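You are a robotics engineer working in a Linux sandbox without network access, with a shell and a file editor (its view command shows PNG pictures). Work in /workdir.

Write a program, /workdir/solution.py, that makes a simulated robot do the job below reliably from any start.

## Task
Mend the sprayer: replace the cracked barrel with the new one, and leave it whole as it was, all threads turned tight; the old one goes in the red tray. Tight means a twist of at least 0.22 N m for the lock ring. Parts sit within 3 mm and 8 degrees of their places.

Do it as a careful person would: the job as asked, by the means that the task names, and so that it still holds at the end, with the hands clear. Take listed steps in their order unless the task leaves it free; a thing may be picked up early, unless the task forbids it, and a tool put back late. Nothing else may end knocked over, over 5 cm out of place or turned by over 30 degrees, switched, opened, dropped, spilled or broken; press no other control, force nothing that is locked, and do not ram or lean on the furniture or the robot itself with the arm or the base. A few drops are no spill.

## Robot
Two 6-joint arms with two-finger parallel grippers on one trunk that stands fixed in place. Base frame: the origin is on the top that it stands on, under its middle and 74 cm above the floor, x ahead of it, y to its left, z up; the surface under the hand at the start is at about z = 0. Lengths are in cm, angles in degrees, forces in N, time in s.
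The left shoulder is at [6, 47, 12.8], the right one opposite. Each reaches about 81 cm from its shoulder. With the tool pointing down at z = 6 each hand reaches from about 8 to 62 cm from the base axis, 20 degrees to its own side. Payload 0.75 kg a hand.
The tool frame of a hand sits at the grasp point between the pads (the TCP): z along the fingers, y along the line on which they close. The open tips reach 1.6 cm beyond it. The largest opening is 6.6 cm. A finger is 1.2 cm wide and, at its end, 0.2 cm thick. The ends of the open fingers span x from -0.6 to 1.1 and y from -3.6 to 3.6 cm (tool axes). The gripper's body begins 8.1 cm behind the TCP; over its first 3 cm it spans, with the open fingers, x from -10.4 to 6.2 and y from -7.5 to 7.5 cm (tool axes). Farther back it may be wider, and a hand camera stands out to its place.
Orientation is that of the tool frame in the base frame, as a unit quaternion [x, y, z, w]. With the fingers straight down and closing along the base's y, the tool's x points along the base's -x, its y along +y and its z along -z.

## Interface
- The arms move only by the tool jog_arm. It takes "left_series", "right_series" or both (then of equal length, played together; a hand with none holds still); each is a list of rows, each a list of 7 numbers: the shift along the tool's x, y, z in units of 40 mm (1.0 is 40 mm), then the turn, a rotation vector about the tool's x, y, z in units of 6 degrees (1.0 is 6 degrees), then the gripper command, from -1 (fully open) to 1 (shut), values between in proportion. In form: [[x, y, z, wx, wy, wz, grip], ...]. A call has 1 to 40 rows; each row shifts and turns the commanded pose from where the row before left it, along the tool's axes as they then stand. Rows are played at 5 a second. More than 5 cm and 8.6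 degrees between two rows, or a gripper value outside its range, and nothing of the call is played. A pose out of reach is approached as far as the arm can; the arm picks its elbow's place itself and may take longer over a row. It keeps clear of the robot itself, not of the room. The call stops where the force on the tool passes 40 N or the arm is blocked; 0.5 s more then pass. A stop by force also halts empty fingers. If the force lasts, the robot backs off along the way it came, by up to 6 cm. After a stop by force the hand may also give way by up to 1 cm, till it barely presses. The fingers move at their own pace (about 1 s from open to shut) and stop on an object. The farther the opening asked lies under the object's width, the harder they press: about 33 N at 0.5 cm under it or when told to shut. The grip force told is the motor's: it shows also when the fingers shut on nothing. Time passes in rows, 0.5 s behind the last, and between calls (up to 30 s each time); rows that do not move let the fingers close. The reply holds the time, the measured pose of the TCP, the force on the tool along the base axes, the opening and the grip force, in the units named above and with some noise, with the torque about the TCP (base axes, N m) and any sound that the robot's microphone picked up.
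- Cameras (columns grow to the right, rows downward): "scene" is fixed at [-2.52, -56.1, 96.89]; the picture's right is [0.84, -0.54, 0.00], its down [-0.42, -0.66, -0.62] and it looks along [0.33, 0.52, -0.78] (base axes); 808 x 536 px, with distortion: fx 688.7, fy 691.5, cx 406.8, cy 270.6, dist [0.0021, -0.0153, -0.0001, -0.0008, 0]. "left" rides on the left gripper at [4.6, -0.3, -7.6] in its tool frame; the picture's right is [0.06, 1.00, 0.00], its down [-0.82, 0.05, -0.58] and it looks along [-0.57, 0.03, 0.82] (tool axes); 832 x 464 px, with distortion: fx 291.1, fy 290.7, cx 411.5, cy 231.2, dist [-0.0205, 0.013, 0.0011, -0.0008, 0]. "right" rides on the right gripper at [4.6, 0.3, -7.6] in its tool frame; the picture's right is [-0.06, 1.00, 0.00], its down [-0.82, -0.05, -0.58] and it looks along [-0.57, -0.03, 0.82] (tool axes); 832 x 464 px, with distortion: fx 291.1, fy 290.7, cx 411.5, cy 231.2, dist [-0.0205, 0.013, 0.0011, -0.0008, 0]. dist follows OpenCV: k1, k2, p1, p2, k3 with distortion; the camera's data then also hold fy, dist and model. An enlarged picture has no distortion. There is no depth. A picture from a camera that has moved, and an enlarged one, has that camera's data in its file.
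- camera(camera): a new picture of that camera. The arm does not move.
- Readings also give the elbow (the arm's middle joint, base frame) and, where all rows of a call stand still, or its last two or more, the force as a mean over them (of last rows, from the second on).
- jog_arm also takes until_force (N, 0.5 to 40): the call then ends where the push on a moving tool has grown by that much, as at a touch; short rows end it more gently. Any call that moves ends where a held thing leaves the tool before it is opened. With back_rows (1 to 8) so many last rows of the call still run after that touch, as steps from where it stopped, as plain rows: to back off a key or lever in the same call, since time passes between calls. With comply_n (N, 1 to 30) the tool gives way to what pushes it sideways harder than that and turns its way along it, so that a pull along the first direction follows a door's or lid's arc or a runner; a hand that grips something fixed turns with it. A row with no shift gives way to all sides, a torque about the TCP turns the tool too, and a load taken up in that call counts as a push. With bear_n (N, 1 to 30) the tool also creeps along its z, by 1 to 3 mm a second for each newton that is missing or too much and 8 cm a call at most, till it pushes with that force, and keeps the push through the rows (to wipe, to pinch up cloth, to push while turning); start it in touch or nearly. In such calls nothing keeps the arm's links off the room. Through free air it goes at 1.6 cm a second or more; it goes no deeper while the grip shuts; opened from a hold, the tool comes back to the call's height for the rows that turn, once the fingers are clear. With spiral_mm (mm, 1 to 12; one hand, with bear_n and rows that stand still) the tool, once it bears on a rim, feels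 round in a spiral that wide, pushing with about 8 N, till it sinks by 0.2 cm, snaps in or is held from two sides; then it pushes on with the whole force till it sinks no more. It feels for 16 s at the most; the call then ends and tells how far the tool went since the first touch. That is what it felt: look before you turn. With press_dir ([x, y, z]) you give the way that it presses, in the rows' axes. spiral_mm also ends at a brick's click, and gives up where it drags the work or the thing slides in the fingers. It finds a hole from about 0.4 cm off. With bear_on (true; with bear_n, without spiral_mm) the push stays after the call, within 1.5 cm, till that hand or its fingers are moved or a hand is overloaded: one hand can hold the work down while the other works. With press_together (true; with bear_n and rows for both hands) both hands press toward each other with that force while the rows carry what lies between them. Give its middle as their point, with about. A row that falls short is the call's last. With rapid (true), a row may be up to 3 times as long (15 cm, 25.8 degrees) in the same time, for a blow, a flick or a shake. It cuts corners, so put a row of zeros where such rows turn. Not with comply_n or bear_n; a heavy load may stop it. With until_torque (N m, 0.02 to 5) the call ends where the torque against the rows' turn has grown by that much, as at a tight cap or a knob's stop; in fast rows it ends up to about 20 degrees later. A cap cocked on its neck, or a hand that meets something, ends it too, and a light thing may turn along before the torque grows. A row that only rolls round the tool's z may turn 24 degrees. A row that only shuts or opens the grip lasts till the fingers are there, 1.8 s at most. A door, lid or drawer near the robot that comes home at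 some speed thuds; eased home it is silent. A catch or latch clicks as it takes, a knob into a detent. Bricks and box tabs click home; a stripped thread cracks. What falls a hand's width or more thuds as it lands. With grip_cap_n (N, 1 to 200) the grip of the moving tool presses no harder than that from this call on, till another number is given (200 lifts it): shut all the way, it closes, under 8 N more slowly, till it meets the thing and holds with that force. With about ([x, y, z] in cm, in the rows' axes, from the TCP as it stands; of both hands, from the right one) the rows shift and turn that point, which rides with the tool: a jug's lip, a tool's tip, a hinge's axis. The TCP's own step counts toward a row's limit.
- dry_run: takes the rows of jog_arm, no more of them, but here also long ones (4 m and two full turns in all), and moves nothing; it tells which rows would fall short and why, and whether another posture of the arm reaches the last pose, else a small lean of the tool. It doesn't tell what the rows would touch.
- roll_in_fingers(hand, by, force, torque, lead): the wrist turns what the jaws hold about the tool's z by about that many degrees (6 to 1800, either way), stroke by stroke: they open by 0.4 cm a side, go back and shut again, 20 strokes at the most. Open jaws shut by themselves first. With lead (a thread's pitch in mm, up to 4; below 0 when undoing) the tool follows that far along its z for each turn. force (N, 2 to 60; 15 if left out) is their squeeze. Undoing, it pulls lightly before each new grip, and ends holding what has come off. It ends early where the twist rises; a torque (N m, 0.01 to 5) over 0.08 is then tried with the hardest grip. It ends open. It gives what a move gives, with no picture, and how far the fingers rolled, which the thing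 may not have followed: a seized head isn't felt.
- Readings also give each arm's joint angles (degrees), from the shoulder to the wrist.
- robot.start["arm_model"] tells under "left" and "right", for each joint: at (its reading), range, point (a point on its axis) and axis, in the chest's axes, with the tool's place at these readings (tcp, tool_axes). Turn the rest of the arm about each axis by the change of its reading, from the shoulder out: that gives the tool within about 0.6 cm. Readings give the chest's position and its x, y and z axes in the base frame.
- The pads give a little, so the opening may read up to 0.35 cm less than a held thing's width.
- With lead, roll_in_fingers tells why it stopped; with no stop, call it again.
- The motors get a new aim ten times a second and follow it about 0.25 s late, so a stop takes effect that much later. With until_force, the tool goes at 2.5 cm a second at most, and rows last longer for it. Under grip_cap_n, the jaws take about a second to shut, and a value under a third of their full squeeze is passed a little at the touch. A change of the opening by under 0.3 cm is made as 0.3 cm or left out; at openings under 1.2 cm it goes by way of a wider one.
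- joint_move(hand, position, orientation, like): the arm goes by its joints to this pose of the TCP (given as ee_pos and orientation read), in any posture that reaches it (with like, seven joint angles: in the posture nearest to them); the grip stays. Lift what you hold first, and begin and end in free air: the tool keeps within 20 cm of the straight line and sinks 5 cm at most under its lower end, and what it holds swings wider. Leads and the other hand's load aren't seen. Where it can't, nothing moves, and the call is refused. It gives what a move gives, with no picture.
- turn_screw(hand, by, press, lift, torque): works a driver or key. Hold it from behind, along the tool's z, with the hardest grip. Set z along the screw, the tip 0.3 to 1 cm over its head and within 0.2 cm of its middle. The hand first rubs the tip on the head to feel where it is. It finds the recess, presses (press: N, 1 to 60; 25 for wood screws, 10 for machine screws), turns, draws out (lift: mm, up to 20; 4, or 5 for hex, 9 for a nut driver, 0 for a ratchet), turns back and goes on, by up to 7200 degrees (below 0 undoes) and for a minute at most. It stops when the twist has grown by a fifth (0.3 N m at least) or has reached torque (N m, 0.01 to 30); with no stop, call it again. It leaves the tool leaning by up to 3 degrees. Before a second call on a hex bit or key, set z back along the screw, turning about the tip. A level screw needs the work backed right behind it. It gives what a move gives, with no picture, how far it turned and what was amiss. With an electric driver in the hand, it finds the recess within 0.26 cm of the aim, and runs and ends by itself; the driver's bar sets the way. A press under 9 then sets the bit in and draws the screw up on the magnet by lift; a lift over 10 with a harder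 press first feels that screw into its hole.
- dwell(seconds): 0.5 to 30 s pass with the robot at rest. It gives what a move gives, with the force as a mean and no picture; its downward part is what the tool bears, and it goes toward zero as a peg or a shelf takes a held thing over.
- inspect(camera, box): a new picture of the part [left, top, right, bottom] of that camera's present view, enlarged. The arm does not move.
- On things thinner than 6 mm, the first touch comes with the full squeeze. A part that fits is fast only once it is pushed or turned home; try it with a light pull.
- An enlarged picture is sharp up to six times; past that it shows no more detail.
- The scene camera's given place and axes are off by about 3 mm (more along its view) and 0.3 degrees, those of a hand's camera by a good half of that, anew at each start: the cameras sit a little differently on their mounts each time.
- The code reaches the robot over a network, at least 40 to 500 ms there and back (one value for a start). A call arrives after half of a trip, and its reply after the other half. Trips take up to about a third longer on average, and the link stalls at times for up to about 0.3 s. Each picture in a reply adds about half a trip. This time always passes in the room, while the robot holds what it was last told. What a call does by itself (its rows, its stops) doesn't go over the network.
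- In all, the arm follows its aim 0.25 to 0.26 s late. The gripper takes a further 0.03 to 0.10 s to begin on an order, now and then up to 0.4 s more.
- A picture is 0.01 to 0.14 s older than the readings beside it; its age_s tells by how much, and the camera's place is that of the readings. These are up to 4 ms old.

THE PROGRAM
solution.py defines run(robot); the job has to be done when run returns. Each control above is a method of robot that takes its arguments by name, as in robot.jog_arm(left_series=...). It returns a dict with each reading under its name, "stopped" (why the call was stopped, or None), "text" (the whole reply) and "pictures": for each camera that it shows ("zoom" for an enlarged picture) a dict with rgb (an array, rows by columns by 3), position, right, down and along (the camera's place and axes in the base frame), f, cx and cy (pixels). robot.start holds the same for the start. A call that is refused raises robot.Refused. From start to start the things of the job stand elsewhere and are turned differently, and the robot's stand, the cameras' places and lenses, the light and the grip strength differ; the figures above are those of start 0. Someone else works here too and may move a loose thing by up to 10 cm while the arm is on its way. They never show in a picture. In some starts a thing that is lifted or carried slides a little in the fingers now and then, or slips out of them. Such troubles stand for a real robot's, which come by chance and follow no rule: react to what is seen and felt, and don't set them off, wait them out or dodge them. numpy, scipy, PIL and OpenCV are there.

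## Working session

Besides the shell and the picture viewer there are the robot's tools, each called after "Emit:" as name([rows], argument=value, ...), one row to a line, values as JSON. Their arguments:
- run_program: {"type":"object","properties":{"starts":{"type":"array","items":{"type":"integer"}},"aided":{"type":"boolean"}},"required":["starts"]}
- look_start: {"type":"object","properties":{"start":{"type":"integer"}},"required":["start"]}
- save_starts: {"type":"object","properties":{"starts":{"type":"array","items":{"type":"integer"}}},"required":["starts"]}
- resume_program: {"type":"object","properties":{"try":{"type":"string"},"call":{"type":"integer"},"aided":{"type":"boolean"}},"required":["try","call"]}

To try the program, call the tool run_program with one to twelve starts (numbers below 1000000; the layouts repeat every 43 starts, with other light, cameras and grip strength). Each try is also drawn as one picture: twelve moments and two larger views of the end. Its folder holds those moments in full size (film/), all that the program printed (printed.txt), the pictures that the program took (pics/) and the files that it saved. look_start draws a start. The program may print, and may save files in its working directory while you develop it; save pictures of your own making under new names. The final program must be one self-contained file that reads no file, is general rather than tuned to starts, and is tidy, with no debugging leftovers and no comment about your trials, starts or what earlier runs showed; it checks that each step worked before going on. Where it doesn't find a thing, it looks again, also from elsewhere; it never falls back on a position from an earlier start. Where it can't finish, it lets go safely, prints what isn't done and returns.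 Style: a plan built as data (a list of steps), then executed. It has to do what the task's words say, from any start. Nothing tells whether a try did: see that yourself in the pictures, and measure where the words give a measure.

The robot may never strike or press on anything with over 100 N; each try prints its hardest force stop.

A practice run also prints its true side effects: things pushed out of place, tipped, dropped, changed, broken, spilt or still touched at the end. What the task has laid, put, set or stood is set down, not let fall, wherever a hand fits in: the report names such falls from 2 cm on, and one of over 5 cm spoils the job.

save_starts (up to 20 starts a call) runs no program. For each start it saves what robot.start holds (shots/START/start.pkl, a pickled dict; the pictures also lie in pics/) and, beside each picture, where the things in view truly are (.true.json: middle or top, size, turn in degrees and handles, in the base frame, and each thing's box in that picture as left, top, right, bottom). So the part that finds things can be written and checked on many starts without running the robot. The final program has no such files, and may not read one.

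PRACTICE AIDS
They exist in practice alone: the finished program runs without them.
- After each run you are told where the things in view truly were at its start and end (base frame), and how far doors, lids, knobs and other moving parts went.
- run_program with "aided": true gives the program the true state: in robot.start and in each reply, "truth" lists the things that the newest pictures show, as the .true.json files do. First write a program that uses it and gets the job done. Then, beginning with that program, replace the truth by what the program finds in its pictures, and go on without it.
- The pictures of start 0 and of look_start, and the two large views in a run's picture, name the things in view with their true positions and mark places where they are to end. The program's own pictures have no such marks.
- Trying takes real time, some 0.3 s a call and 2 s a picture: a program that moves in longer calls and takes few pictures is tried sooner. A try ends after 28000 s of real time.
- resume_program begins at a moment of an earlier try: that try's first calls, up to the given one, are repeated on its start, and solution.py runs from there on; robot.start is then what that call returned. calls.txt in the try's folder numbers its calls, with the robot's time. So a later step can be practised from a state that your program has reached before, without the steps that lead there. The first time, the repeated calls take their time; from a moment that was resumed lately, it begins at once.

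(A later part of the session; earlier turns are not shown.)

View /workdir/runs/021_start12/film.png

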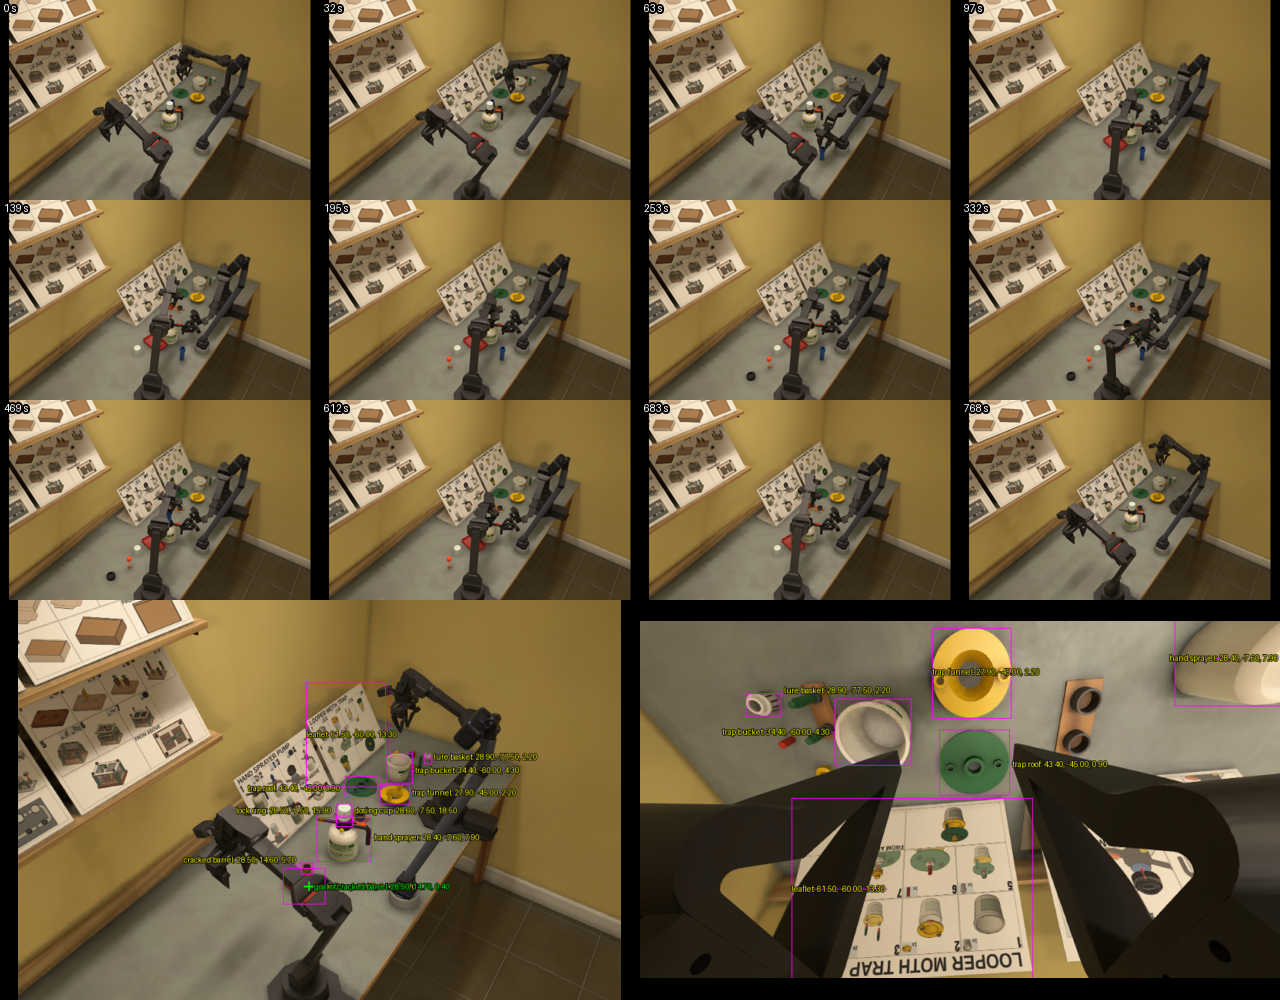

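```bash
cd /workdir/runs; for s in 3 9 4 12; do echo == $s; awk '/STEP 8/{f=1} /STEP 9/{f=0} f' 021_start$s/trace.txt | grep -v "PRINT\|settle\|look_for\|travel" | cut -c1-175 | awk '/insert/{g=1} g' | head -60; done
```

```text
== 3
157  347.8  insert new barrel
159  351.6   locate sprayer q0.98 s0.57 [21.87  8.59  7.86] y-82.1 t0.2 TRUE [21.5, 8.7, 7.9] y-82 t0
159  351.6   hold q0.82 s0.86 /10 foot [ 0.05 -0.02 10.81] axis [  0.28   0.44 -57.3 ] mid [21.77  9.03 24.23] TRUE [21.4, 9.1, 24.2] y46 t2 h 18.98
161  354.8   locate sprayer q0.99 s0.58 [21.84  8.59  7.83] y-82.0 t0.4 TRUE [21.5, 8.7, 7.9] y-82 t0
161  354.8   hold q0.86 s0.86 /1 foot [ 0.07 -0.03 10.84] axis [  0.3    0.56 -57.3 ] mid [21.81  8.74 22.83] TRUE [21.5, 8.8, 22.8] y46 t0 h 17.60
165  365.5   bear L [4.00 4.00] 2.08 [21.77  8.58 25.36] w2.80 F[  4.  -11.6  10.6] tw0.04 q6 -2.4
166  370.6   bear L [4.00 4.00] 0.03 [21.73  8.66 25.33] w2.80 F[ 3.5 -9.6 14.8] tw0.01 q6 -2.4
166  370.6   lifts_out new barrel
168  373.2    locate sprayer q0.98 s0.55 [21.77  8.62  7.82] y-82.0 t0.2 TRUE [21.4, 8.7, 7.9] y-82 t0
168  373.2    hold q0.90 s0.86 /1 foot [-0.01 -0.06 10.78] axis [  0.79   0.63 -57.29] mid [21.72  8.73 20.41] TRUE [21.4, 8.8, 20.4] y45 t0 h 15.19
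171  377.9   locate sprayer q0.97 s0.60 [21.74  8.62  7.88] y-81.9 t0.1 TRUE [21.4, 8.7, 7.9] y-82 t0
171  377.9   hold q0.86 s0.87 /10 foot [ 0.04 -0.03 10.87] axis [  0.49   0.46 -57.3 ] mid [21.66  8.87 23.51] TRUE [21.3, 8.9, 23.5] y53 t1 h 18.24
174  382.0   locate sprayer q0.96 s0.60 [21.75  8.6   7.86] y-81.9 t0.2 TRUE [21.4, 8.7, 7.9] y-82 t0
174  382.0   hold q0.86 s0.87 /1 foot [ 0.14 -0.11 10.85] axis [  0.5    0.51 -57.3 ] mid [21.7   8.77 22.89] TRUE [21.4, 8.8, 22.9] y52 t0 h 17.63
177  390.7   bear L [4.00 4.00] 1.04 [21.67  8.7  26.11] w2.80 F[ 3.4 -6.7  8.6] tw0.01 q6 -9.9
177  390.7   lifts_out new barrel
179  393.4    locate sprayer q0.97 s0.57 [21.69  8.66  7.83] y-81.8 t0.2 TRUE [21.4, 8.7, 7.9] y-82 t0
179  393.4    hold q0.92 s0.86 /1 foot [-0.03 -0.03 10.83] axis [  1.11   0.5  -57.29] mid [21.67  8.79 21.64] TRUE [21.4, 8.8, 21.6] y52 t1 h 16.41
182  397.9   locate sprayer q0.97 s0.60 [21.67  8.6   7.87] y-81.8 t0.2 TRUE [21.4, 8.7, 7.9] y-82 t0
182  397.9   hold q0.84 s0.86 /10 foot [-0.09 -0.03 10.83] axis [  1.17   0.33 -57.29] mid [21.64  8.62 23.54] TRUE [21.4, 8.7, 23.5] y59 t0 h 18.27
184  401.0   locate sprayer q0.96 s0.60 [21.69  8.6   7.84] y-81.7 t0.1 TRUE [21.4, 8.7, 7.9] y-82 t0
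184  401.0   hold q0.90 s0.84 /1 foot [-0.03  0.03 10.88] axis [  1.01   0.13 -57.29] mid [21.67  8.67 22.57] TRUE [21.4, 8.7, 22.6] y59 t0 h 17.33
187  409.7   bear L [4.00 4.00] 1.81 [21.71  8.65 25.34] w2.78 F[ 4.5 -8.8  6.3] tw0.00 q6 -17.1
188  414.8   bear L [4.00 4.00] 0.02 [21.67  8.75 25.33] w2.78 F[  5.3 -10.4  14.5] tw0.04 q6 -17.2
188  414.8   lifts_out new barrel
190  417.4    locate sprayer q0.95 s0.55 [21.63  8.71  8.07] y-81.9 t0.5 TRUE [21.3, 8.8, 8.1] y-82 t1
190  417.4    hold q0.93 s0.74 /1 foot [-0.2 -0.  10.8] axis [  1.68   0.33 -57.27] mid [21.65  8.74 20.01] TRUE [21.3, 8.8, 20.0] y58 t0 h 14.54
192  421.8    open L [] None [21.65  8.66 25.63] w6.60 F[ 4.3 -9.5  1.8] tw-0.05 q6 -16.9
193  423.9   TROUBLE the new barrel doesn't go in
193  423.9  recover
194  425.1   open L [] None [21.68  8.84 29.03] w6.60 F[-5.3 12.1 -9. ] tw0.05 q6 -16.7
195  426.4  === STEP 8 put in the new barrel real 728 s
195  426.4  grip_in_sprayer new barrel
197  428.2   locate sprayer q0.88 s0.89 [21.68  8.63  7.91] y-81.9 t0.8 TRUE [21.3, 8.7, 7.9] y-82 t0
199  431.0   locate sprayer q0.90 s0.90 [21.69  8.65  7.87] y-81.9 t0.7 TRUE [21.3, 8.7, 7.9] y-82 t0
202  437.0   shut L [200] None [21.65  8.77 25.47] w2.84 F[  5.5 -10.4   5.2] tw0.01 q6 -1.8
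202  437.0  lifts_out new barrel
204  439.6   locate sprayer q0.99 s0.56 [21.7   8.63  7.86] y-81.8 t0.5 TRUE [21.4, 8.7, 7.9] y-82 t0
204  439.6   hold q0.89 s0.88 /1 foot [ 0.08 -0.02 10.93] axis [  0.44   0.44 -57.3 ] mid [21.64  8.9  21.57] TRUE [21.3, 8.9, 21.6] y58 t1 h 16.32
205  442.4  insert new barrel
207  443.7   locate sprayer q0.98 s0.58 [21.72  8.62  7.87] y-81.8 t0.4 TRUE [21.4, 8.7, 7.9] y-82 t0
207  443.7   hold q0.86 s0.88 /10 foot [ 0.1   0.08 10.97] axis [  0.29   0.07 -57.3 ] mid [21.73  8.8  23.54] TRUE [21.4, 8.8, 23.6] y59 t0 h 18.27
209  446.6   locate sprayer q0.99 s0.57 [21.72  8.64  7.83] y-81.8 t0.3 TRUE [21.4, 8.7, 7.9] y-82 t0
209  446.6   hold q0.89 s0.87 /1 foot [ 0.09  0.03 10.96] axis [  0.52   0.17 -57.3 ] mid [21.7   8.82 22.7 ] TRUE [21.4, 8.8, 22.7] y59 t0 h 17.47
212  455.3   bear L [4.00 4.00] 1.79 [21.63  8.82 25.47] w2.84 F[  4.3 -10.9  10.8] tw-0.04 q6 -2.0
213  460.5   bear L [4.00 4.00] 0.01 [21.62  8.85 25.46] w2.84 F[ 2.9 -6.8  9.1] tw-0.05 q6 -2.0
213  460.5   lifts_out new barrel
215  463.2    locate sprayer q0.99 s0.55 [21.67  8.64  7.85] y-81.7 t0.5 TRUE [21.3, 8.7, 7.9] y-82 t0
215  463.2    hold q0.87 s0.88 /1 foot [ 0.01  0.04 10.93] axis [  0.94   0.18 -57.29] mid [21.61  8.85 20.79] TRUE [21.3, 8.9, 20.8] y59 t1 h 15.55
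218  467.5   locate sprayer q0.98 s0.59 [21.64  8.6   7.87] y-81.6 t0.2 TRUE [21.3, 8.7, 7.9] y-82 t0
218  467.5   hold q0.86 s0.88 /1 foot [ 0.03  0.03 10.94] axis [  0.65   0.02 -57.3 ] mid [21.52  8.97 23.64] TRUE [21.2, 9.0, 23.6] y66 t0 h 18.36
220  470.2   locate sprayer q0.98 s0.59 [21.66  8.62  7.86] y-81.7 t0.0 TRUE [21.3, 8.7, 7.9] y-82 t0
220  470.2   hold q0.89 s0.88 /1 foot [ 0.05  0.04 10.95] axis [  0.63  -0.   -57.3 ] mid [21.6   8.8  22.61] TRUE [21.3, 8.8, 22.6] y67 t0 h 17.35
224  480.2   bear L [4.00 4.00] 4.30 [21.73  8.68 22.93] w2.84 F[  5.3 -13.5   5.5] tw-0.00 q6 -9.7
225  485.2   bear L [4.00 4.00] 4.27 [21.71  8.77 18.66] w2.84 F[  4.9 -13.5   3.4] tw-0.02 q6 -9.7
226  488.0   bear L [4.00 1.84] 0.40 [21.71  8.78 18.27] w2.84 F[ 2.6 -9.6  9.4] tw-0.01 q6 -9.7
227  490.4   open L [] None [21.7   8.78 18.27] w6.60 F[ 0.4 -1.8  0.8] tw0.01 q6 -9.6
229  492.9  locate sprayer q0.87 s0.91 [21.66  8.65  7.84] y-81.8 t0.8 TRUE [21.3, 8.7, 7.9] y-82 t0
229  492.9  spot new barrel 7.3 q1.00 h7.48 t0; q1.00 h7.52 t1; q1.00 h7.57 t1; q1.00 h7.62 t1; q0.43 h10.08 t6; q0.28 h10.96 t4; q0.24 h11.97 t6; q0.12 h12.80 t4; q0.12 h13.6
== 9
158  308.2  insert new barrel
160  313.9   locate sprayer q0.97 s0.61 [14.4   7.03  7.81] y-91.8 t0.4 TRUE [14.3, 6.9, 7.9] y-92 t0
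160  313.9   hold q0.84 s0.88 /10 foot [ 0.28 -0.11 10.68] axis [ -0.23   0.08 -57.3 ] mid [14.67  7.49 24.43] TRUE [14.6, 7.3, 24.5] y38 t0 h 19.23
162  316.1   locate sprayer q0.96 s0.61 [14.42  7.06  7.77] y-91.7 t0.4 TRUE [14.3, 6.9, 7.9] y-92 t0
162  316.1   hold q0.81 s0.86 /10 foot [ 0.29  0.01 10.69] axis [ -0.22  -0.42 -57.3 ] mid [14.47  7.19 22.81] TRUE [14.3, 6.9, 22.9] y37 t0 h 17.64
166  325.6   bear L [4.00 4.00] 1.85 [14.63  7.21 25.14] w2.77 F[ 2.6 -6.4  5.5] tw0.01 q6 -9.0
167  330.2   bear L [4.00 4.00] 0.02 [14.62  7.3  25.12] w2.77 F[ 2.5 -7.3 15.2] tw0.00 q6 -9.0
167  330.2   lifts_out new barrel
169  332.5    locate sprayer q0.96 s0.58 [14.31  7.17  8.15] y-91.6 t1.0 TRUE [14.2, 7.0, 8.2] y-91 t1
169  332.5    hold q0.84 s0.73 /2 foot [ 0.31 -0.08 10.64] axis [ -0.5    0.18 -57.3 ] mid [14.32  7.13 20.11] TRUE [14.2, 6.9, 20.2] y37 t1 h 14.56
171  335.8    open L [] None [14.71  7.38 25.41] w6.57 F[  3.  -13.4   5. ] tw0.01 q6 -8.6
172  337.6   TROUBLE the new barrel doesn't go in
172  337.6  recover
173  338.4   open L [] None [14.72  7.5  29.22] w6.57 F[-2.7 11.9 -7.9] tw0.02 q6 -9.0
174  339.7  === STEP 8 put in the new barrel real 602 s
174  339.7  grip_in_sprayer new barrel
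176  340.6   locate sprayer q0.85 s0.90 [14.32  7.06  7.79] y-91.6 t1.0 TRUE [14.2, 7.0, 7.9] y-91 t0
178  342.5   locate sprayer q0.85 s0.90 [14.32  7.05  7.77] y-91.5 t1.0 TRUE [14.2, 7.0, 7.9] y-91 t0
181  347.1   shut L [200] None [14.66  7.32 25.31] w2.77 F[ 1.9 -7.4 -0.3] tw-0.05 q6 -9.4
181  347.1  lifts_out new barrel
183  349.3   locate sprayer q0.97 s0.59 [14.26  7.12  7.81] y-91.6 t0.5 TRUE [14.1, 7.0, 7.9] y-91 t0
183  349.3   hold q0.79 s0.87 /2 foot [ 0.3  -0.13 10.94] axis [ -0.7    0.47 -57.29] mid [14.37  7.38 21.82] TRUE [14.3, 7.2, 21.9] y37 t1 h 16.62
184  351.2  insert new barrel
186  352.1   locate sprayer q0.98 s0.60 [14.25  7.07  7.8 ] y-91.7 t0.4 TRUE [14.1, 7.0, 7.9] y-91 t0
186  352.1   hold q0.81 s0.89 /10 foot [ 0.34 -0.11 10.91] axis [ -0.93   0.21 -57.29] mid [14.42  7.35 23.57] TRUE [14.3, 7.1, 23.6] y37 t1 h 18.37
188  354.3   locate sprayer q0.96 s0.59 [14.27  7.06  7.78] y-91.7 t0.4 TRUE [14.1, 7.0, 7.9] y-91 t0
188  354.3   hold q0.86 s0.87 /10 foot [ 0.27 -0.1  11.  ] axis [ -0.87   0.4  -57.29] mid [14.4   7.24 22.43] TRUE [14.3, 7.0, 22.6] y37 t0 h 17.26
191  361.9   bear L [4.00 4.00] 1.83 [14.3   7.26 25.38] w2.77 F[ 2.9 -7.7  8.4] tw-0.01 q6 -10.0
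192  366.6   bear L [4.00 4.00] 0.00 [14.29  7.28 25.38] w2.77 F[ 2.7 -7.4 14. ] tw-0.03 q6 -10.0
192  366.6   lifts_out new barrel
194  368.8    locate sprayer q0.97 s0.58 [14.13  7.12  7.78] y-91.4 t0.3 TRUE [14.0, 7.0, 7.9] y-91 t0
194  368.8    hold q0.88 s0.89 /1 foot [ 0.4  -0.09 10.93] axis [ -1.19   0.09 -57.29] mid [14.04  7.29 20.38] TRUE [13.9, 7.0, 20.4] y37 t0 h 15.20
197  372.2   locate sprayer q0.96 s0.64 [14.15  7.05  7.8 ] y-91.5 t0.2 TRUE [14.0, 7.0, 7.9] y-91 t0
197  372.2   hold q0.83 s0.89 /10 foot [ 0.39 -0.07 10.9 ] axis [ -1.17   0.18 -57.29] mid [14.08  7.16 23.79] TRUE [14.0, 6.9, 23.8] y44 t0 h 18.59
199  374.3   locate sprayer q0.96 s0.61 [14.13  7.05  7.79] y-91.4 t0.2 TRUE [14.0, 7.0, 7.9] y-91 t0
199  374.3   hold q0.85 s0.89 /10 foot [ 0.38 -0.08 10.97] axis [ -1.26   0.17 -57.29] mid [14.23  7.32 22.82] TRUE [14.1, 7.1, 22.9] y45 t1 h 17.63
204  384.1   bear L [4.00 4.00] 1.04 [14.29  7.14 26.13] w2.77 F[ 1.4 -6.6  4.6] tw-0.03 q6 -17.3
204  384.1   lifts_out new barrel
206  386.4    locate sprayer q0.96 s0.60 [14.16  7.08  7.79] y-91.4 t0.2 TRUE [14.0, 7.0, 7.9] y-91 t0
206  386.4    hold q0.85 s0.87 /1 foot [ 0.47 -0.03 10.9 ] axis [ -1.66  -0.   -57.28] mid [14.17  7.14 22.03] TRUE [14.1, 6.9, 22.1] y44 t0 h 16.84
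209  389.2   locate sprayer q0.94 s0.73 [14.14  7.05  7.78] y-91.7 t0.3 TRUE [14.0, 6.9, 7.9] y-91 t0
209  389.2   hold q0.86 s0.88 /1 foot [ 0.45 -0.06 10.94] axis [ -1.7   -0.02 -57.27] mid [14.22  7.15 23.54] TRUE [14.1, 7.0, 23.6] y52 t0 h 18.36
212  391.8   locate sprayer q0.94 s0.70 [14.15  7.06  7.77] y-91.6 t0.2 TRUE [14.0, 6.9, 7.9] y-91 t0
212  391.8   hold q0.87 s0.87 /1 foot [ 0.47  0.03 10.94] axis [ -1.78  -0.16 -57.27] mid [14.13  7.23 22.69] TRUE [14.0, 7.0, 22.8] y52 t0 h 17.52
215  399.0   bear L [4.00 4.00] 1.91 [14.23  7.28 25.36] w2.77 F[ 2.1 -8.5 11.4] tw-0.02 q6 -25.4
216  403.7   bear L [4.00 4.00] 0.00 [14.23  7.3  25.36] w2.77 F[ 0.4 -0.6  5.9] tw0.03 q6 -25.4
216  403.7   lifts_out new barrel
218  405.9    locate sprayer q0.92 s0.61 [14.14  7.06  7.76] y-91.4 t0.2 TRUE [14.0, 6.9, 7.9] y-91 t0
218  405.9    hold q0.85 s0.88 /1 foot [ 0.59  0.02 10.87] axis [ -2.33  -0.36 -57.25] mid [14.12  7.09 20.68] TRUE [14.0, 6.9, 20.7] y52 t0 h 15.52
221  409.1   locate sprayer q0.95 s0.76 [14.15  7.04  7.83] y-91.4 t0.2 TRUE [14.0, 6.9, 7.9] y-91 t0
221  409.1   hold q0.84 s0.87 /10 foot [ 0.59  0.06 10.94] axis [ -2.55  -0.38 -57.24] mid [14.09  7.16 23.68] TRUE [14.0, 7.0, 23.7] y59 t0 h 18.45
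223  411.1   locate sprayer q0.96 s0.75 [14.12  7.06  7.77] y-91.4 t0.2 TRUE [14.0, 6.9, 7.9] y-91 t0
223  411.1   hold q0.85 s0.88 /10 foot [ 0.63  0.02 10.93] axis [ -2.49  -0.23 -57.25] mid [14.13  7.22 22.6 ] TRUE [14.0, 7.0, 22.7] y60 t1 h 17.43
227  420.0   bear L [4.00 4.00] 4.31 [14.32  7.16 22.73] w2.77 F[  2. -11.   4.] tw0.01 q6 -33.0
228  424.7   bear L [4.00 4.00] 4.09 [14.26  7.16 18.64] w2.77 F[ 2.2 -7.3  3.8] tw-0.07 q6 -33.0
229  427.1   bear L [4.00 1.97] 0.48 [14.23  7.17 18.16] w2.77 F[ 2.  -4.   4.7] tw-0.03 q6 -33.0
230  429.0   open L [] None [14.27  7.14 18.16] w6.57 F[ 1.3 -5.7  3.5] tw-0.03 q6 -33.0
232  431.1  locate sprayer q0.94 s0.85 [14.16  7.1   7.77] y-91.2 t0.4 TRUE [14.0, 6.9, 7.9] y-91 t0
232  431.1  spot new barrel 7.3 q1.00 h7.42 t0; q1.00 h7.47 t0; q1.00 h7.51 t0; q0.57 h9.00 t5; q0.40 h9.60 t7; q0.11 h11.12 t4; q0.10 h11.96 t2; q0.15 h12.88 t4; q0.17 h13.54
== 4
160  281.0  insert new barrel
162  285.9   locate sprayer q0.97 s0.61 [13.91  6.09  7.78] y-68.5 t0.1 TRUE [14.3, 6.6, 7.9] y-69 t0
162  285.9   hold q0.75 s0.85 /10 foot [ 0.21 -0.05 10.67] axis [ -0.16   0.59 -57.3 ] mid [13.97  6.41 24.17] TRUE [14.4, 6.9, 24.3] y-30 t1 h 18.99
164  287.8   locate sprayer q0.98 s0.60 [13.9   6.09  7.8 ] y-68.7 t0.2 TRUE [14.3, 6.6, 7.9] y-69 t0
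164  287.8   hold q0.78 s0.85 /10 foot [ 0.22 -0.05 10.67] axis [ -0.26   0.55 -57.3 ] mid [13.88  6.14 22.89] TRUE [14.3, 6.6, 23.1] y-30 t0 h 17.69
168  296.0   bear L [4.00 4.00] 2.03 [13.82  6.09 25.02] w2.78 F[  1.1 -11.   10.3] tw0.02 q6 -2.7
169  300.6   bear L [4.00 4.00] 0.01 [13.77  6.18 25.01] w2.78 F[-0.6  0.8  2.9] tw0.05 q6 -2.7
169  300.6   lifts_out new barrel
171  302.8    locate sprayer q0.96 s0.58 [13.74  6.15  7.79] y-68.7 t0.2 TRUE [14.1, 6.7, 7.9] y-69 t0
171  302.8    hold q0.82 s0.85 /2 foot [ 0.31 -0.07 10.66] axis [ -0.77   0.55 -57.29] mid [13.86  6.22 20.51] TRUE [14.3, 6.7, 20.7] y-30 t1 h 15.32
174  305.9   locate sprayer q0.98 s0.61 [13.79  6.15  7.81] y-68.5 t0.1 TRUE [14.1, 6.7, 7.9] y-69 t0
174  305.9   hold q0.74 s0.83 /10 foot [ 0.29 -0.01 10.68] axis [ -0.62   0.43 -57.3 ] mid [13.91  6.19 23.51] TRUE [14.3, 6.7, 23.7] y-23 t1 h 18.30
177  308.9   locate sprayer q0.96 s0.59 [13.76  6.14  7.81] y-68.5 t0.2 TRUE [14.1, 6.7, 7.9] y-69 t0
177  308.9   hold q0.77 s0.83 /10 foot [ 0.35 -0.01 10.65] axis [ -0.75   0.3  -57.29] mid [13.6   6.37 22.75] TRUE [14.0, 6.8, 22.9] y-22 t1 h 17.54
183  319.4   bear L [4.00 4.00] 1.24 [13.7   6.35 25.77] w2.78 F[ 1.8 -9.5 11.3] tw0.03 q6 -10.4
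183  319.4   lifts_out new barrel
185  321.6    locate sprayer q0.96 s0.59 [13.68  6.15  7.79] y-68.2 t0.4 TRUE [14.0, 6.7, 7.9] y-69 t0
185  321.6    hold q0.81 s0.86 /2 foot [ 0.28 -0.04 10.65] axis [ -0.49   0.49 -57.3 ] mid [13.77  6.29 21.43] TRUE [14.2, 6.8, 21.6] y-23 t0 h 16.24
188  324.5   locate sprayer q0.96 s0.58 [13.65  6.15  7.8 ] y-68.3 t0.2 TRUE [14.0, 6.7, 7.9] y-69 t0
188  324.5   hold q0.77 s0.86 /10 foot [ 0.26  0.01 10.68] axis [ -0.42   0.09 -57.3 ] mid [13.74  6.19 23.69] TRUE [14.2, 6.7, 23.9] y-15 t1 h 18.49
190  326.5   locate sprayer q0.95 s0.58 [13.67  6.17  7.78] y-68.4 t0.4 TRUE [14.0, 6.7, 7.9] y-69 t0
190  326.5   hold q0.72 s0.84 /10 foot [ 0.26  0.05 10.7 ] axis [ -0.37  -0.16 -57.3 ] mid [13.55  6.17 22.78] TRUE [14.0, 6.6, 23.0] y-15 t1 h 17.60
194  335.3   bear L [4.00 4.00] 1.93 [13.68  6.1  25.  ] w2.78 F[ 0.4 -8.1  5.6] tw0.04 q6 -18.1
195  339.8   bear L [4.00 4.00] 0.01 [13.63  6.18 25.  ] w2.78 F[ 0.4 -8.2 13.9] tw0.05 q6 -18.1
195  339.8   lifts_out new barrel
197  342.0    locate sprayer q0.95 s0.54 [13.62  6.15  7.8 ] y-68.2 t0.2 TRUE [14.0, 6.6, 7.9] y-68 t1
197  342.0    hold q0.80 s0.75 /2 foot [ 0.12  0.11 10.69] axis [  0.35  -0.5  -57.3 ] mid [13.71  6.07 20.14] TRUE [14.1, 6.6, 20.3] y-15 t1 h 14.94
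199  345.3    open L [] None [13.65  6.24 25.11] w6.58 F[  2.6 -12.8   5.5] tw0.05 q6 -18.3
200  347.1   TROUBLE the new barrel doesn't go in
200  347.1  recover
201  347.9   open L [] None [13.52  6.4  29.37] w6.58 F[-1.8 12.4 -7.9] tw-0.04 q6 -18.2
202  349.0  === STEP 8 put in the new barrel real 635 s
202  349.0  grip_in_sprayer new barrel
204  350.4   locate sprayer q0.91 s0.90 [13.61  6.13  7.8 ] y-67.6 t0.3 TRUE [14.0, 6.6, 7.9] y-68 t0
206  352.1   locate sprayer q0.92 s0.89 [13.6   6.12  7.82] y-67.8 t0.3 TRUE [14.0, 6.6, 7.9] y-68 t0
209  356.3   shut L [200] None [13.56  6.22 25.17] w2.83 F[  1.8 -12.1   2.3] tw0.03 q6 -3.3
209  356.3  lifts_out new barrel
211  358.4   locate sprayer q0.95 s0.59 [13.6   6.11  7.81] y-68.1 t0.1 TRUE [14.0, 6.6, 7.9] y-68 t1
211  358.4   hold q0.75 s0.87 /2 foot [ 0.17  0.08 10.79] axis [ -0.53  -0.28 -57.3 ] mid [13.62  6.21 21.63] TRUE [14.1, 6.7, 21.8] y-15 t1 h 16.41
212  360.2  insert new barrel
214  360.9   locate sprayer q0.97 s0.61 [13.61  6.11  7.83] y-68.1 t0.3 TRUE [14.0, 6.6, 7.9] y-68 t1
214  360.9   hold q0.75 s0.85 /10 foot [ 0.17  0.08 10.8 ] axis [ -0.51  -0.18 -57.3 ] mid [13.63  6.15 23.54] TRUE [14.1, 6.6, 23.7] y-15 t1 h 18.31
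216  362.8   locate sprayer q0.97 s0.61 [13.63  6.12  7.81] y-68.1 t0.3 TRUE [14.0, 6.6, 7.9] y-68 t1
216  362.8   hold q0.76 s0.85 /10 foot [ 0.2   0.08 10.81] axis [ -0.78  -0.19 -57.29] mid [13.64  6.17 22.49] TRUE [14.1, 6.7, 22.7] y-15 t1 h 17.28
220  370.7   bear L [4.00 4.00] 1.99 [13.46  6.27 25.14] w2.83 F[  2.5 -10.1   6.1] tw-0.02 q6 -3.4
221  375.3   bear L [4.00 4.00] -0.00 [13.4   6.34 25.14] w2.83 F[ 1.  -8.5 13.5] tw-0.01 q6 -3.4
221  375.3   lifts_out new barrel
223  377.5    locate sprayer q0.95 s0.58 [13.53  6.18  7.98] y-67.8 t0.7 TRUE [13.9, 6.7, 8.1] y-68 t1
223  377.5    hold q0.73 s0.75 /2 foot [ 0.14 -0.1  10.81] axis [ -0.35   0.75 -57.29] mid [13.44  6.15 19.86] TRUE [14.0, 6.7, 20.0] y-15 t1 h 14.48
225  380.4    open L [] None [13.38  6.45 25.47] w6.60 F[ 1.6 -8.8  1. ] tw-0.01 q6 -3.5
226  381.9   TROUBLE the new barrel doesn't go in
226  381.9  recover
227  382.7   open L [] None [13.36  6.54 29.3 ] w6.60 F[-1.2 11.1 -8.5] tw-0.06 q6 -3.4
228  383.9  === STEP 8 put in the new barrel real 676 s
228  383.9  grip_in_sprayer new barrel
230  384.7   locate sprayer q0.91 s0.90 [13.53  6.08  7.8 ] y-67.3 t0.5 TRUE [13.9, 6.6, 7.9] y-68 t0
232  386.4   locate sprayer q0.92 s0.89 [13.5   6.09  7.82] y-67.3 t0.6 TRUE [13.9, 6.6, 7.9] y-68 t0
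235  390.5   shut L [200] None [13.44  6.23 25.34] w2.85 F[  3.  -14.5   4.7] tw0.06 q6 -3.8
235  390.5  lifts_out new barrel
237  392.7   locate sprayer q0.95 s0.58 [13.54  6.09  7.83] y-67.8 t0.1 TRUE [13.9, 6.6, 7.9] y-68 t0
== 12
185  335.4  insert new barrel
187  339.4   locate sprayer q0.72 s0.85 [23.96  5.89  8.11] y-149.7 t6.1 TRUE [22.9, 4.7, 8.5] y-150 t9
187  339.4   stand_afresh
188  341.4    open R [5.00] None [14.97  1.05 11.68] w5.02 F[ 0.6 -0.1 -2.9] tw0.05 q6 132.5
189  341.4    locate sprayer q0.93 s0.85 [23.72  5.16  8.02] y-149.8 t0.9 TRUE [22.9, 4.2, 7.9] y-150 t0
189  341.4    errors L [-0.3   0.18  0.24  6.21 -0.62 -0.06]
190  343.6    shut R [200] None [14.96  1.07 11.71] w1.43 F[-1.3  0.  -0.6] tw0.04 q6 132.5
191  343.6   locate sprayer q0.89 s0.85 [23.79  5.33  8.02] y-150.7 t0.9 TRUE [22.8, 4.3, 8.0] y-151 t1
191  343.6   hold q0.87 s0.88 /1 foot [ 0.1  -0.06 10.86] axis [  0.59   0.02 -57.3 ] mid [23.31  5.61 24.54] TRUE [22.2, 4.5, 24.5] y11 t2 h 19.13
193  345.6   locate sprayer q0.87 s0.84 [23.8   5.33  8.03] y-150.7 t0.9 TRUE [22.8, 4.3, 8.0] y-151 t1
193  345.6   hold q0.84 s0.87 /10 foot [ 0.07 -0.01 10.9 ] axis [  0.33   0.19 -57.3 ] mid [23.89  5.62 22.78] TRUE [22.8, 4.5, 22.7] y11 t1 h 17.35
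196  353.4   bear L [4.00 4.00] 1.06 [23.74  5.59 26.21] w2.81 F[  6.3 -13.1  10.8] tw0.01 q6 5.6
196  353.4   lifts_out new barrel
198  355.6    locate sprayer q0.84 s0.82 [23.8   5.33  8.01] y-150.7 t1.0 TRUE [22.8, 4.3, 8.0] y-151 t1
198  355.6    hold q0.84 s0.88 /2 foot [ 0.07 -0.12 10.85] axis [  0.49   0.18 -57.3 ] mid [23.59  5.56 22.12] TRUE [22.5, 4.4, 22.1] y11 t2 h 16.71
201  358.7   locate sprayer q0.86 s0.84 [23.81  5.31  8.02] y-150.8 t1.0 TRUE [22.8, 4.3, 8.0] y-151 t1
201  358.7   hold q0.80 s0.88 /10 foot [ 0.02 -0.07 10.87] axis [  0.75   0.05 -57.3 ] mid [23.71  5.63 23.65] TRUE [22.6, 4.5, 23.6] y18 t1 h 18.24
203  360.8   locate sprayer q0.86 s0.84 [23.83  5.3   8.02] y-150.8 t1.0 TRUE [22.8, 4.3, 8.0] y-151 t1
203  360.8   hold q0.84 s0.88 /10 foot [ 0.1  -0.14 10.87] axis [  0.47   0.41 -57.3 ] mid [23.88  5.65 22.68] TRUE [22.8, 4.5, 22.6] y18 t1 h 17.26
209  371.7   bear L [4.00 4.00] 1.92 [24.01  5.63 25.49] w2.81 F[  6.1 -11.4  13.4] tw-0.01 q6 -1.2
210  376.4   bear L [4.00 4.00] 0.04 [24.    5.72 25.45] w2.81 F[-3.7  9.  -2.2] tw0.06 q6 -1.1
210  376.4   lifts_out new barrel
212  378.7    locate sprayer q0.84 s0.80 [23.88  5.42  8.28] y-150.6 t1.2 TRUE [22.9, 4.4, 8.2] y-151 t1
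212  378.7    hold q0.88 s0.77 /1 foot [-0.02 -0.14 10.86] axis [  1.25   0.37 -57.29] mid [23.87  5.64 20.21] TRUE [22.9, 4.5, 20.2] y18 t1 h 14.53
214  382.0    open L [] None [24.    5.6  25.66] w6.59 F[  7.2 -15.4   6.5] tw0.02 q6 -0.9
215  383.7   TROUBLE the new barrel doesn't go in
215  383.7  recover
216  384.6   open L [] None [24.    5.77 29.37] w6.59 F[ -5.9  14.1 -10.5] tw-0.04 q6 -0.8
217  385.9  === STEP 8 put in the new barrel real 675 s
217  385.9  grip_in_sprayer new barrel
219  387.2   locate sprayer q0.88 s0.99 [23.85  5.29  8.09] y-150.7 t1.3 TRUE [22.9, 4.3, 8.0] y-151 t1
221  389.2   locate sprayer q0.87 s0.99 [23.83  5.32  8.1 ] y-150.7 t1.3 TRUE [22.9, 4.3, 8.0] y-151 t1
224  394.1   shut L [200] None [24.12  5.79 25.57] w2.83 F[  5.1 -11.7   3. ] tw0.02 q6 6.6
224  394.1  lifts_out new barrel
226  396.4   locate sprayer q0.89 s0.82 [23.89  5.3   8.07] y-150.8 t1.6 TRUE [22.9, 4.2, 8.0] y-151 t1
226  396.4   hold q0.81 s0.89 /2 foot [ 0.07 -0.15 10.87] axis [ -0.02   0.42 -57.3 ] mid [24.04  5.7  22.17] TRUE [23.0, 4.6, 22.1] y18 t1 h 16.71
227  398.2  insert new barrel
229  399.1   locate sprayer q0.90 s0.86 [23.88  5.28  8.06] y-150.8 t1.6 TRUE [22.9, 4.2, 8.0] y-151 t1
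229  399.1   stand_afresh
230  400.8    open R [5.00] None [15.07  1.07 11.85] w5.02 F[-1.4  0.5 -2.3] tw-0.12 q6 131.9
231  400.8    locate sprayer q0.92 s0.83 [23.96  5.09  7.99] y-153.0 t0.4 TRUE [23.0, 4.1, 7.9] y-154 t0
231  400.8    errors L [-0.31  0.21  0.26  6.3  -0.57 -0.02]
232  403.0    shut R [200] None [15.01  1.11 11.88] w1.43 F[ 0.   0.  -0.9] tw0.00 q6 132.3
233  403.0   locate sprayer q0.89 s0.86 [23.94  5.3   8.08] y-151.4 t1.9 TRUE [22.9, 4.2, 8.1] y-152 t2
233  403.0   hold q0.82 s0.89 /10 foot [ 0.06 -0.17 10.87] axis [ -0.05   0.5  -57.3 ] mid [24.11  5.75 23.69] TRUE [23.1, 4.6, 23.7] y18 t1 h 18.22
237  407.9   locate sprayer q0.88 s0.86 [23.92  5.28  8.06] y-151.4 t1.9 TRUE [23.0, 4.2, 8.0] y-152 t2
237  407.9   hold q0.82 s0.89 /10 foot [ 0.06 -0.16 10.89] axis [ -0.24   0.45 -57.3 ] mid [23.63  5.71 23.48] TRUE [22.6, 4.6, 23.5] y17 t3 h 18.03
242  418.4   bear L [4.00 4.00] 1.67 [23.5   5.74 25.52] w2.83 F[ 3.4 -5.7  5. ] tw0.01 q6 6.6
243  423.1   bear L [4.00 4.00] 0.10 [23.5   5.84 25.42] w2.83 F[ 4.7 -8.8 15.6] tw-0.02 q6 6.9
243  423.1   lifts_out new barrel
245  425.4    locate sprayer q0.86 s0.81 [23.89  5.32  8.12] y-151.4 t1.4 TRUE [22.9, 4.2, 8.1] y-152 t1
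245  425.4    hold q0.93 s0.77 /1 foot [ 0.04 -0.14 10.82] axis [  0.17   0.34 -57.3 ] mid [23.59  5.59 20.  ] TRUE [22.6, 4.4, 20.0] y17 t3 h 14.49
247  429.0    open L [] None [23.45  5.78 25.51] w6.59 F[  6.4 -15.4   7. ] tw0.01 q6 7.0
248  430.7   TROUBLE the new barrel doesn't go in
248  430.7  recover
249  431.6   open L [] None [23.44  5.86 29.38] w6.59 F[-5.1 13.5 -9. ] tw0.04 q6 7.1
250  432.9  === STEP 8 put in the new barrel real 723 s
250  432.9  grip_in_sprayer new barrel
252  433.8   locate sprayer q0.88 s0.99 [23.98  5.24  8.12] y-151.3 t2.6 TRUE [22.9, 4.2, 8.0] y-152 t2
252  433.8   stand_afresh
```

```bash
cd /workdir/dev; cat x20.py cl.py; python3 cl.py 21.12 135 142 | cut -c1-250; ls ../runs/021_start12/film; grep -n "slide\|work place\|red tray" ../runs/021_start12/trace.txt | cut -c1-200
```

```text
def experiment(job):
    arm, part = job.left, NEW_BARREL
    rating, *way = best_way(job.grasps(arm, part, [0]))
    job.pick_up(arm, part, *way)
    hd = spin(bearing(job.work_place.p - arm.shoulder))
    def goal(h, t): return job.in_line(h).turned(t) @ arm.hold.inverse()
    def state(tag):
        P = arm.load_pose; rel = P.p - job.sprayer(15.8 * UP)
        _p('@@', tag, 'foot', (rel @ hd)[:2], 'h %.2f' % job.load_height(), 'tilt', (P.axis @ hd)[:2] * 57.3, 'F', np.array(arm.read('contact_force')) @ hd, 'yaw %.1f tw %.2f' % (P.yaw, arm.twist))
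    def line_up(h, t):
        for _ in range(5):
            g = goal(h, t); e = (g @ arm.hold).p - arm.load_pose.p
            if length(e[:2]) < 0.08 and abs(e[2]) < 0.3 and arm.pose.gap(g)[1] < 0.7: break
            arm.move(g)
    job.come_over(goal(part.mouth + 2.5, 0))
    line_up(part.mouth + 1.6, 0)
    view = job.sight_sprayer(0.8)
    fit = fit_outline(view, part.shape, arm.load_pose, arm.pose(PAD), (0.3, 0.35, 4, 0.1), 0.8, job.bench.placed())
    arm.hold = arm.pose.inverse() @ fit.pose
    for t in range(0, 42, 2):
        line_up(part.mouth + 0.6, t); state('start %s' % t)
        arm.move(arm.pose.raised(-0.35)); arm.bear(4.0, 2.2, -UP); state('  end')
        job.view(arm); _p('@@  ', _tr(part), _tr(SPRAYER))
        arm.move(goal(part.mouth + 1.2, t), CREEP)
"""cl.py RUN from to : calls with pose, force"""
from fits import *
C=calls(sys.argv[1]); t0=0
for k in range(int(sys.argv[2]),int(sys.argv[3])+1):
    if k not in C: continue
    n,name,kw,r=C[k]
    if isinstance(r,str): print(k,name,r); continue
    h='left' if 'left_series' in kw or kw.get('hand')=='left' or kw.get('camera')=='left' else 'right'
    rows=np.array(kw.get(h+'_series',np.zeros((0,7)))); o={a:b for a,b in kw.items() if 'series' not in a}
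    if h+'_ee_pos' not in r: print(k,name,o); continue
    print(k,'%.1f'%r['time'],name[:3],h[0],len(rows),rows[:,:6].sum(0)*(4,4,4,6,6,6),o or '','->',np.array(r[h+'_ee_pos']),'F',np.array(r[h+'_contact_force']),'M',np.array(r[h+'_moment']),'w',r[h+'_grip_width'],'q6',r[h+'_joint angles'][6],(r['stopped'] or '')[:70])
135 257.6 jog l 3 [-0.05  0.12  0.87 -0.47 -0.11 -0.02]  -> [21.5   4.59 18.71] F [ 1.7 -1.5  3.4] M [ 0.23  0.19 -0.08] w 6.59 q6 -4.7 
136 259.3 jog l 2 [0. 0. 0. 0. 0. 0.] {'grip_cap_n': 200} -> [21.55  4.58 18.49] F [-0.1  1.7  2.8] M [-0.16  0.02  0.03] w 2.77 q6 -4.6 
137 261.6 jog l 8 [-0.15 -0.24 -2.2  -0.04 -0.45  0.44]  -> [21.52  4.65 20.11] F [-2.6  7.4 -4.7] M [-0.22 -0.14  0.07] w 2.77 q6 -4.5 
138 camera {'camera': 'left'}
139 264.8 jog l 10 [ 0.14 -0.6  -9.27 -0.26  0.14  1.93]  -> [21.48  4.46 27.83] F [ 5.8 -9.6 16.4] M [ 0.2  -0.08  0.01] w 2.79 q6 -4.3 stopped in row 10 (left hand): the force on the tool passed its limit 
140 266.3 jog l 4 [ 0.07 -0.13 -1.94 -0.23  0.05  0.53]  -> [21.    4.32 29.17] F [ -6.5  15.9 -10.8] M [-0.27 -0.02  0.  ] w 2.77 q6 -4.3 
141 camera {'camera': 'scene'}
142 270.7 jog l 15 [ 22.15  10.26  13.35  -0.44  -5.14 -16.64]  -> [20.82 27.61 15.36] F [ 0.5 -0.8  4. ] M [0.15 0.26 0.01] w 2.77 q6 -12.7 
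00_0s.png
01_32s.png
02_63s.png
03_97s.png
04_139s.png
05_195s.png
06_253s.png
07_332s.png
08_469s.png
09_612s.png
10_683s.png
11_768s.png
6:  2    2.7   hunt red tray q0.24 s0.41 <[ 33.41 -18.47  -0.03] y-0 t0.1> 3.4s
7:  2    2.7  locate red tray q0.24 s0.41 [ 33.41 -18.47   1.17] y-0.3 t0.1 
19:  7   21.4  find red tray [L]
20:  8   21.4    hunt red tray q0.57 s0.43 <[27.43 15.64 -0.09] y59 t1.0> 1.0s
21:  8   21.4   locate red tray q0.57 s0.43 [27.45 15.64  1.11] y59.1 t1.0 TRUE [28.0, 12.0, 1.2] y-98 t0
23: 10   24.9    hunt red tray q1.00 s0.78 <[28.18 12.91  0.03] y84 t1.0> 0.5s
24: 10   24.9   locate red tray q1.00 s0.78 [28.2  12.92  1.23] y83.5 t1.0 TRUE [28.0, 12.0, 1.2] y-98 t0
31: 14   31.6  work place <[22.  5.  0.] y-148 t0.0> back 42.323958342219576
52: 31   66.5  === STEP 3 slide the sprayer there and steady it real 102 s
53: 32   66.5  work place <[22.  5.  0.] y-148 t0.0> back 42.323958342219576
59: 37   79.4  slide [22.  5.  0.]
66: 44   91.8  PRINT done: slide the sprayer there and steady it
152:129  248.1  === STEP 7 put the cracked barrel in the red tray real 511 s
165:139  264.8  PRINT put the cracked barrel in the red tray: the left arm was stopped: stopped in row 10 (left hand): the force on the tool passed its limit at 40 N (the readings are from after the s
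176:150  284.4  === STEP 7 put the cracked barrel in the red tray real 563 s
178:150  284.4   find red tray
180:152  286.4    locate red tray q0.98 s0.87 [29.09 15.45  1.04] y75.0 t3.8 TRUE [28.5, 14.7, 1.2] y-106 t0
194:165  304.4   locate red tray q0.99 s0.50 [29.05 15.68  1.44] y75.2 t1.7 TRUE [28.5, 14.7, 1.2] y-106 t0
202:172  318.8   find red tray
204:174  321.1    locate red tray q0.89 s0.77 [29.2  15.1   0.25] y75.6 t1.8 TRUE [28.5, 14.7, 1.2] y-106 t0
209:176  322.7  PRINT done: put the cracked barrel in the red tray
501:436  738.5  === STEP 13 slide the sprayer back real 1188 s
503:438  742.6   hunt red tray q0.20 s0.19 <[26.27 -1.55 -0.06] y127 t0.1> 0.4s
504:438  742.6  locate red tray q0.20 s0.19 [26.27 -1.55  1.14] y126.8 t0.1 TRUE [28.5, 14.7, 1.2] y-106 t0
505:438  742.6  slide [29.96 -6.14  0.  ]
512:445  757.0  PRINT done: slide the sprayer back
514:445  757.0   find red tray
517:448  763.0    locate red tray q0.85 s0.88 [29.43 15.71  0.26] y75.1 t0.9 TRUE [28.5, 14.7, 1.2] y-106 t0
```

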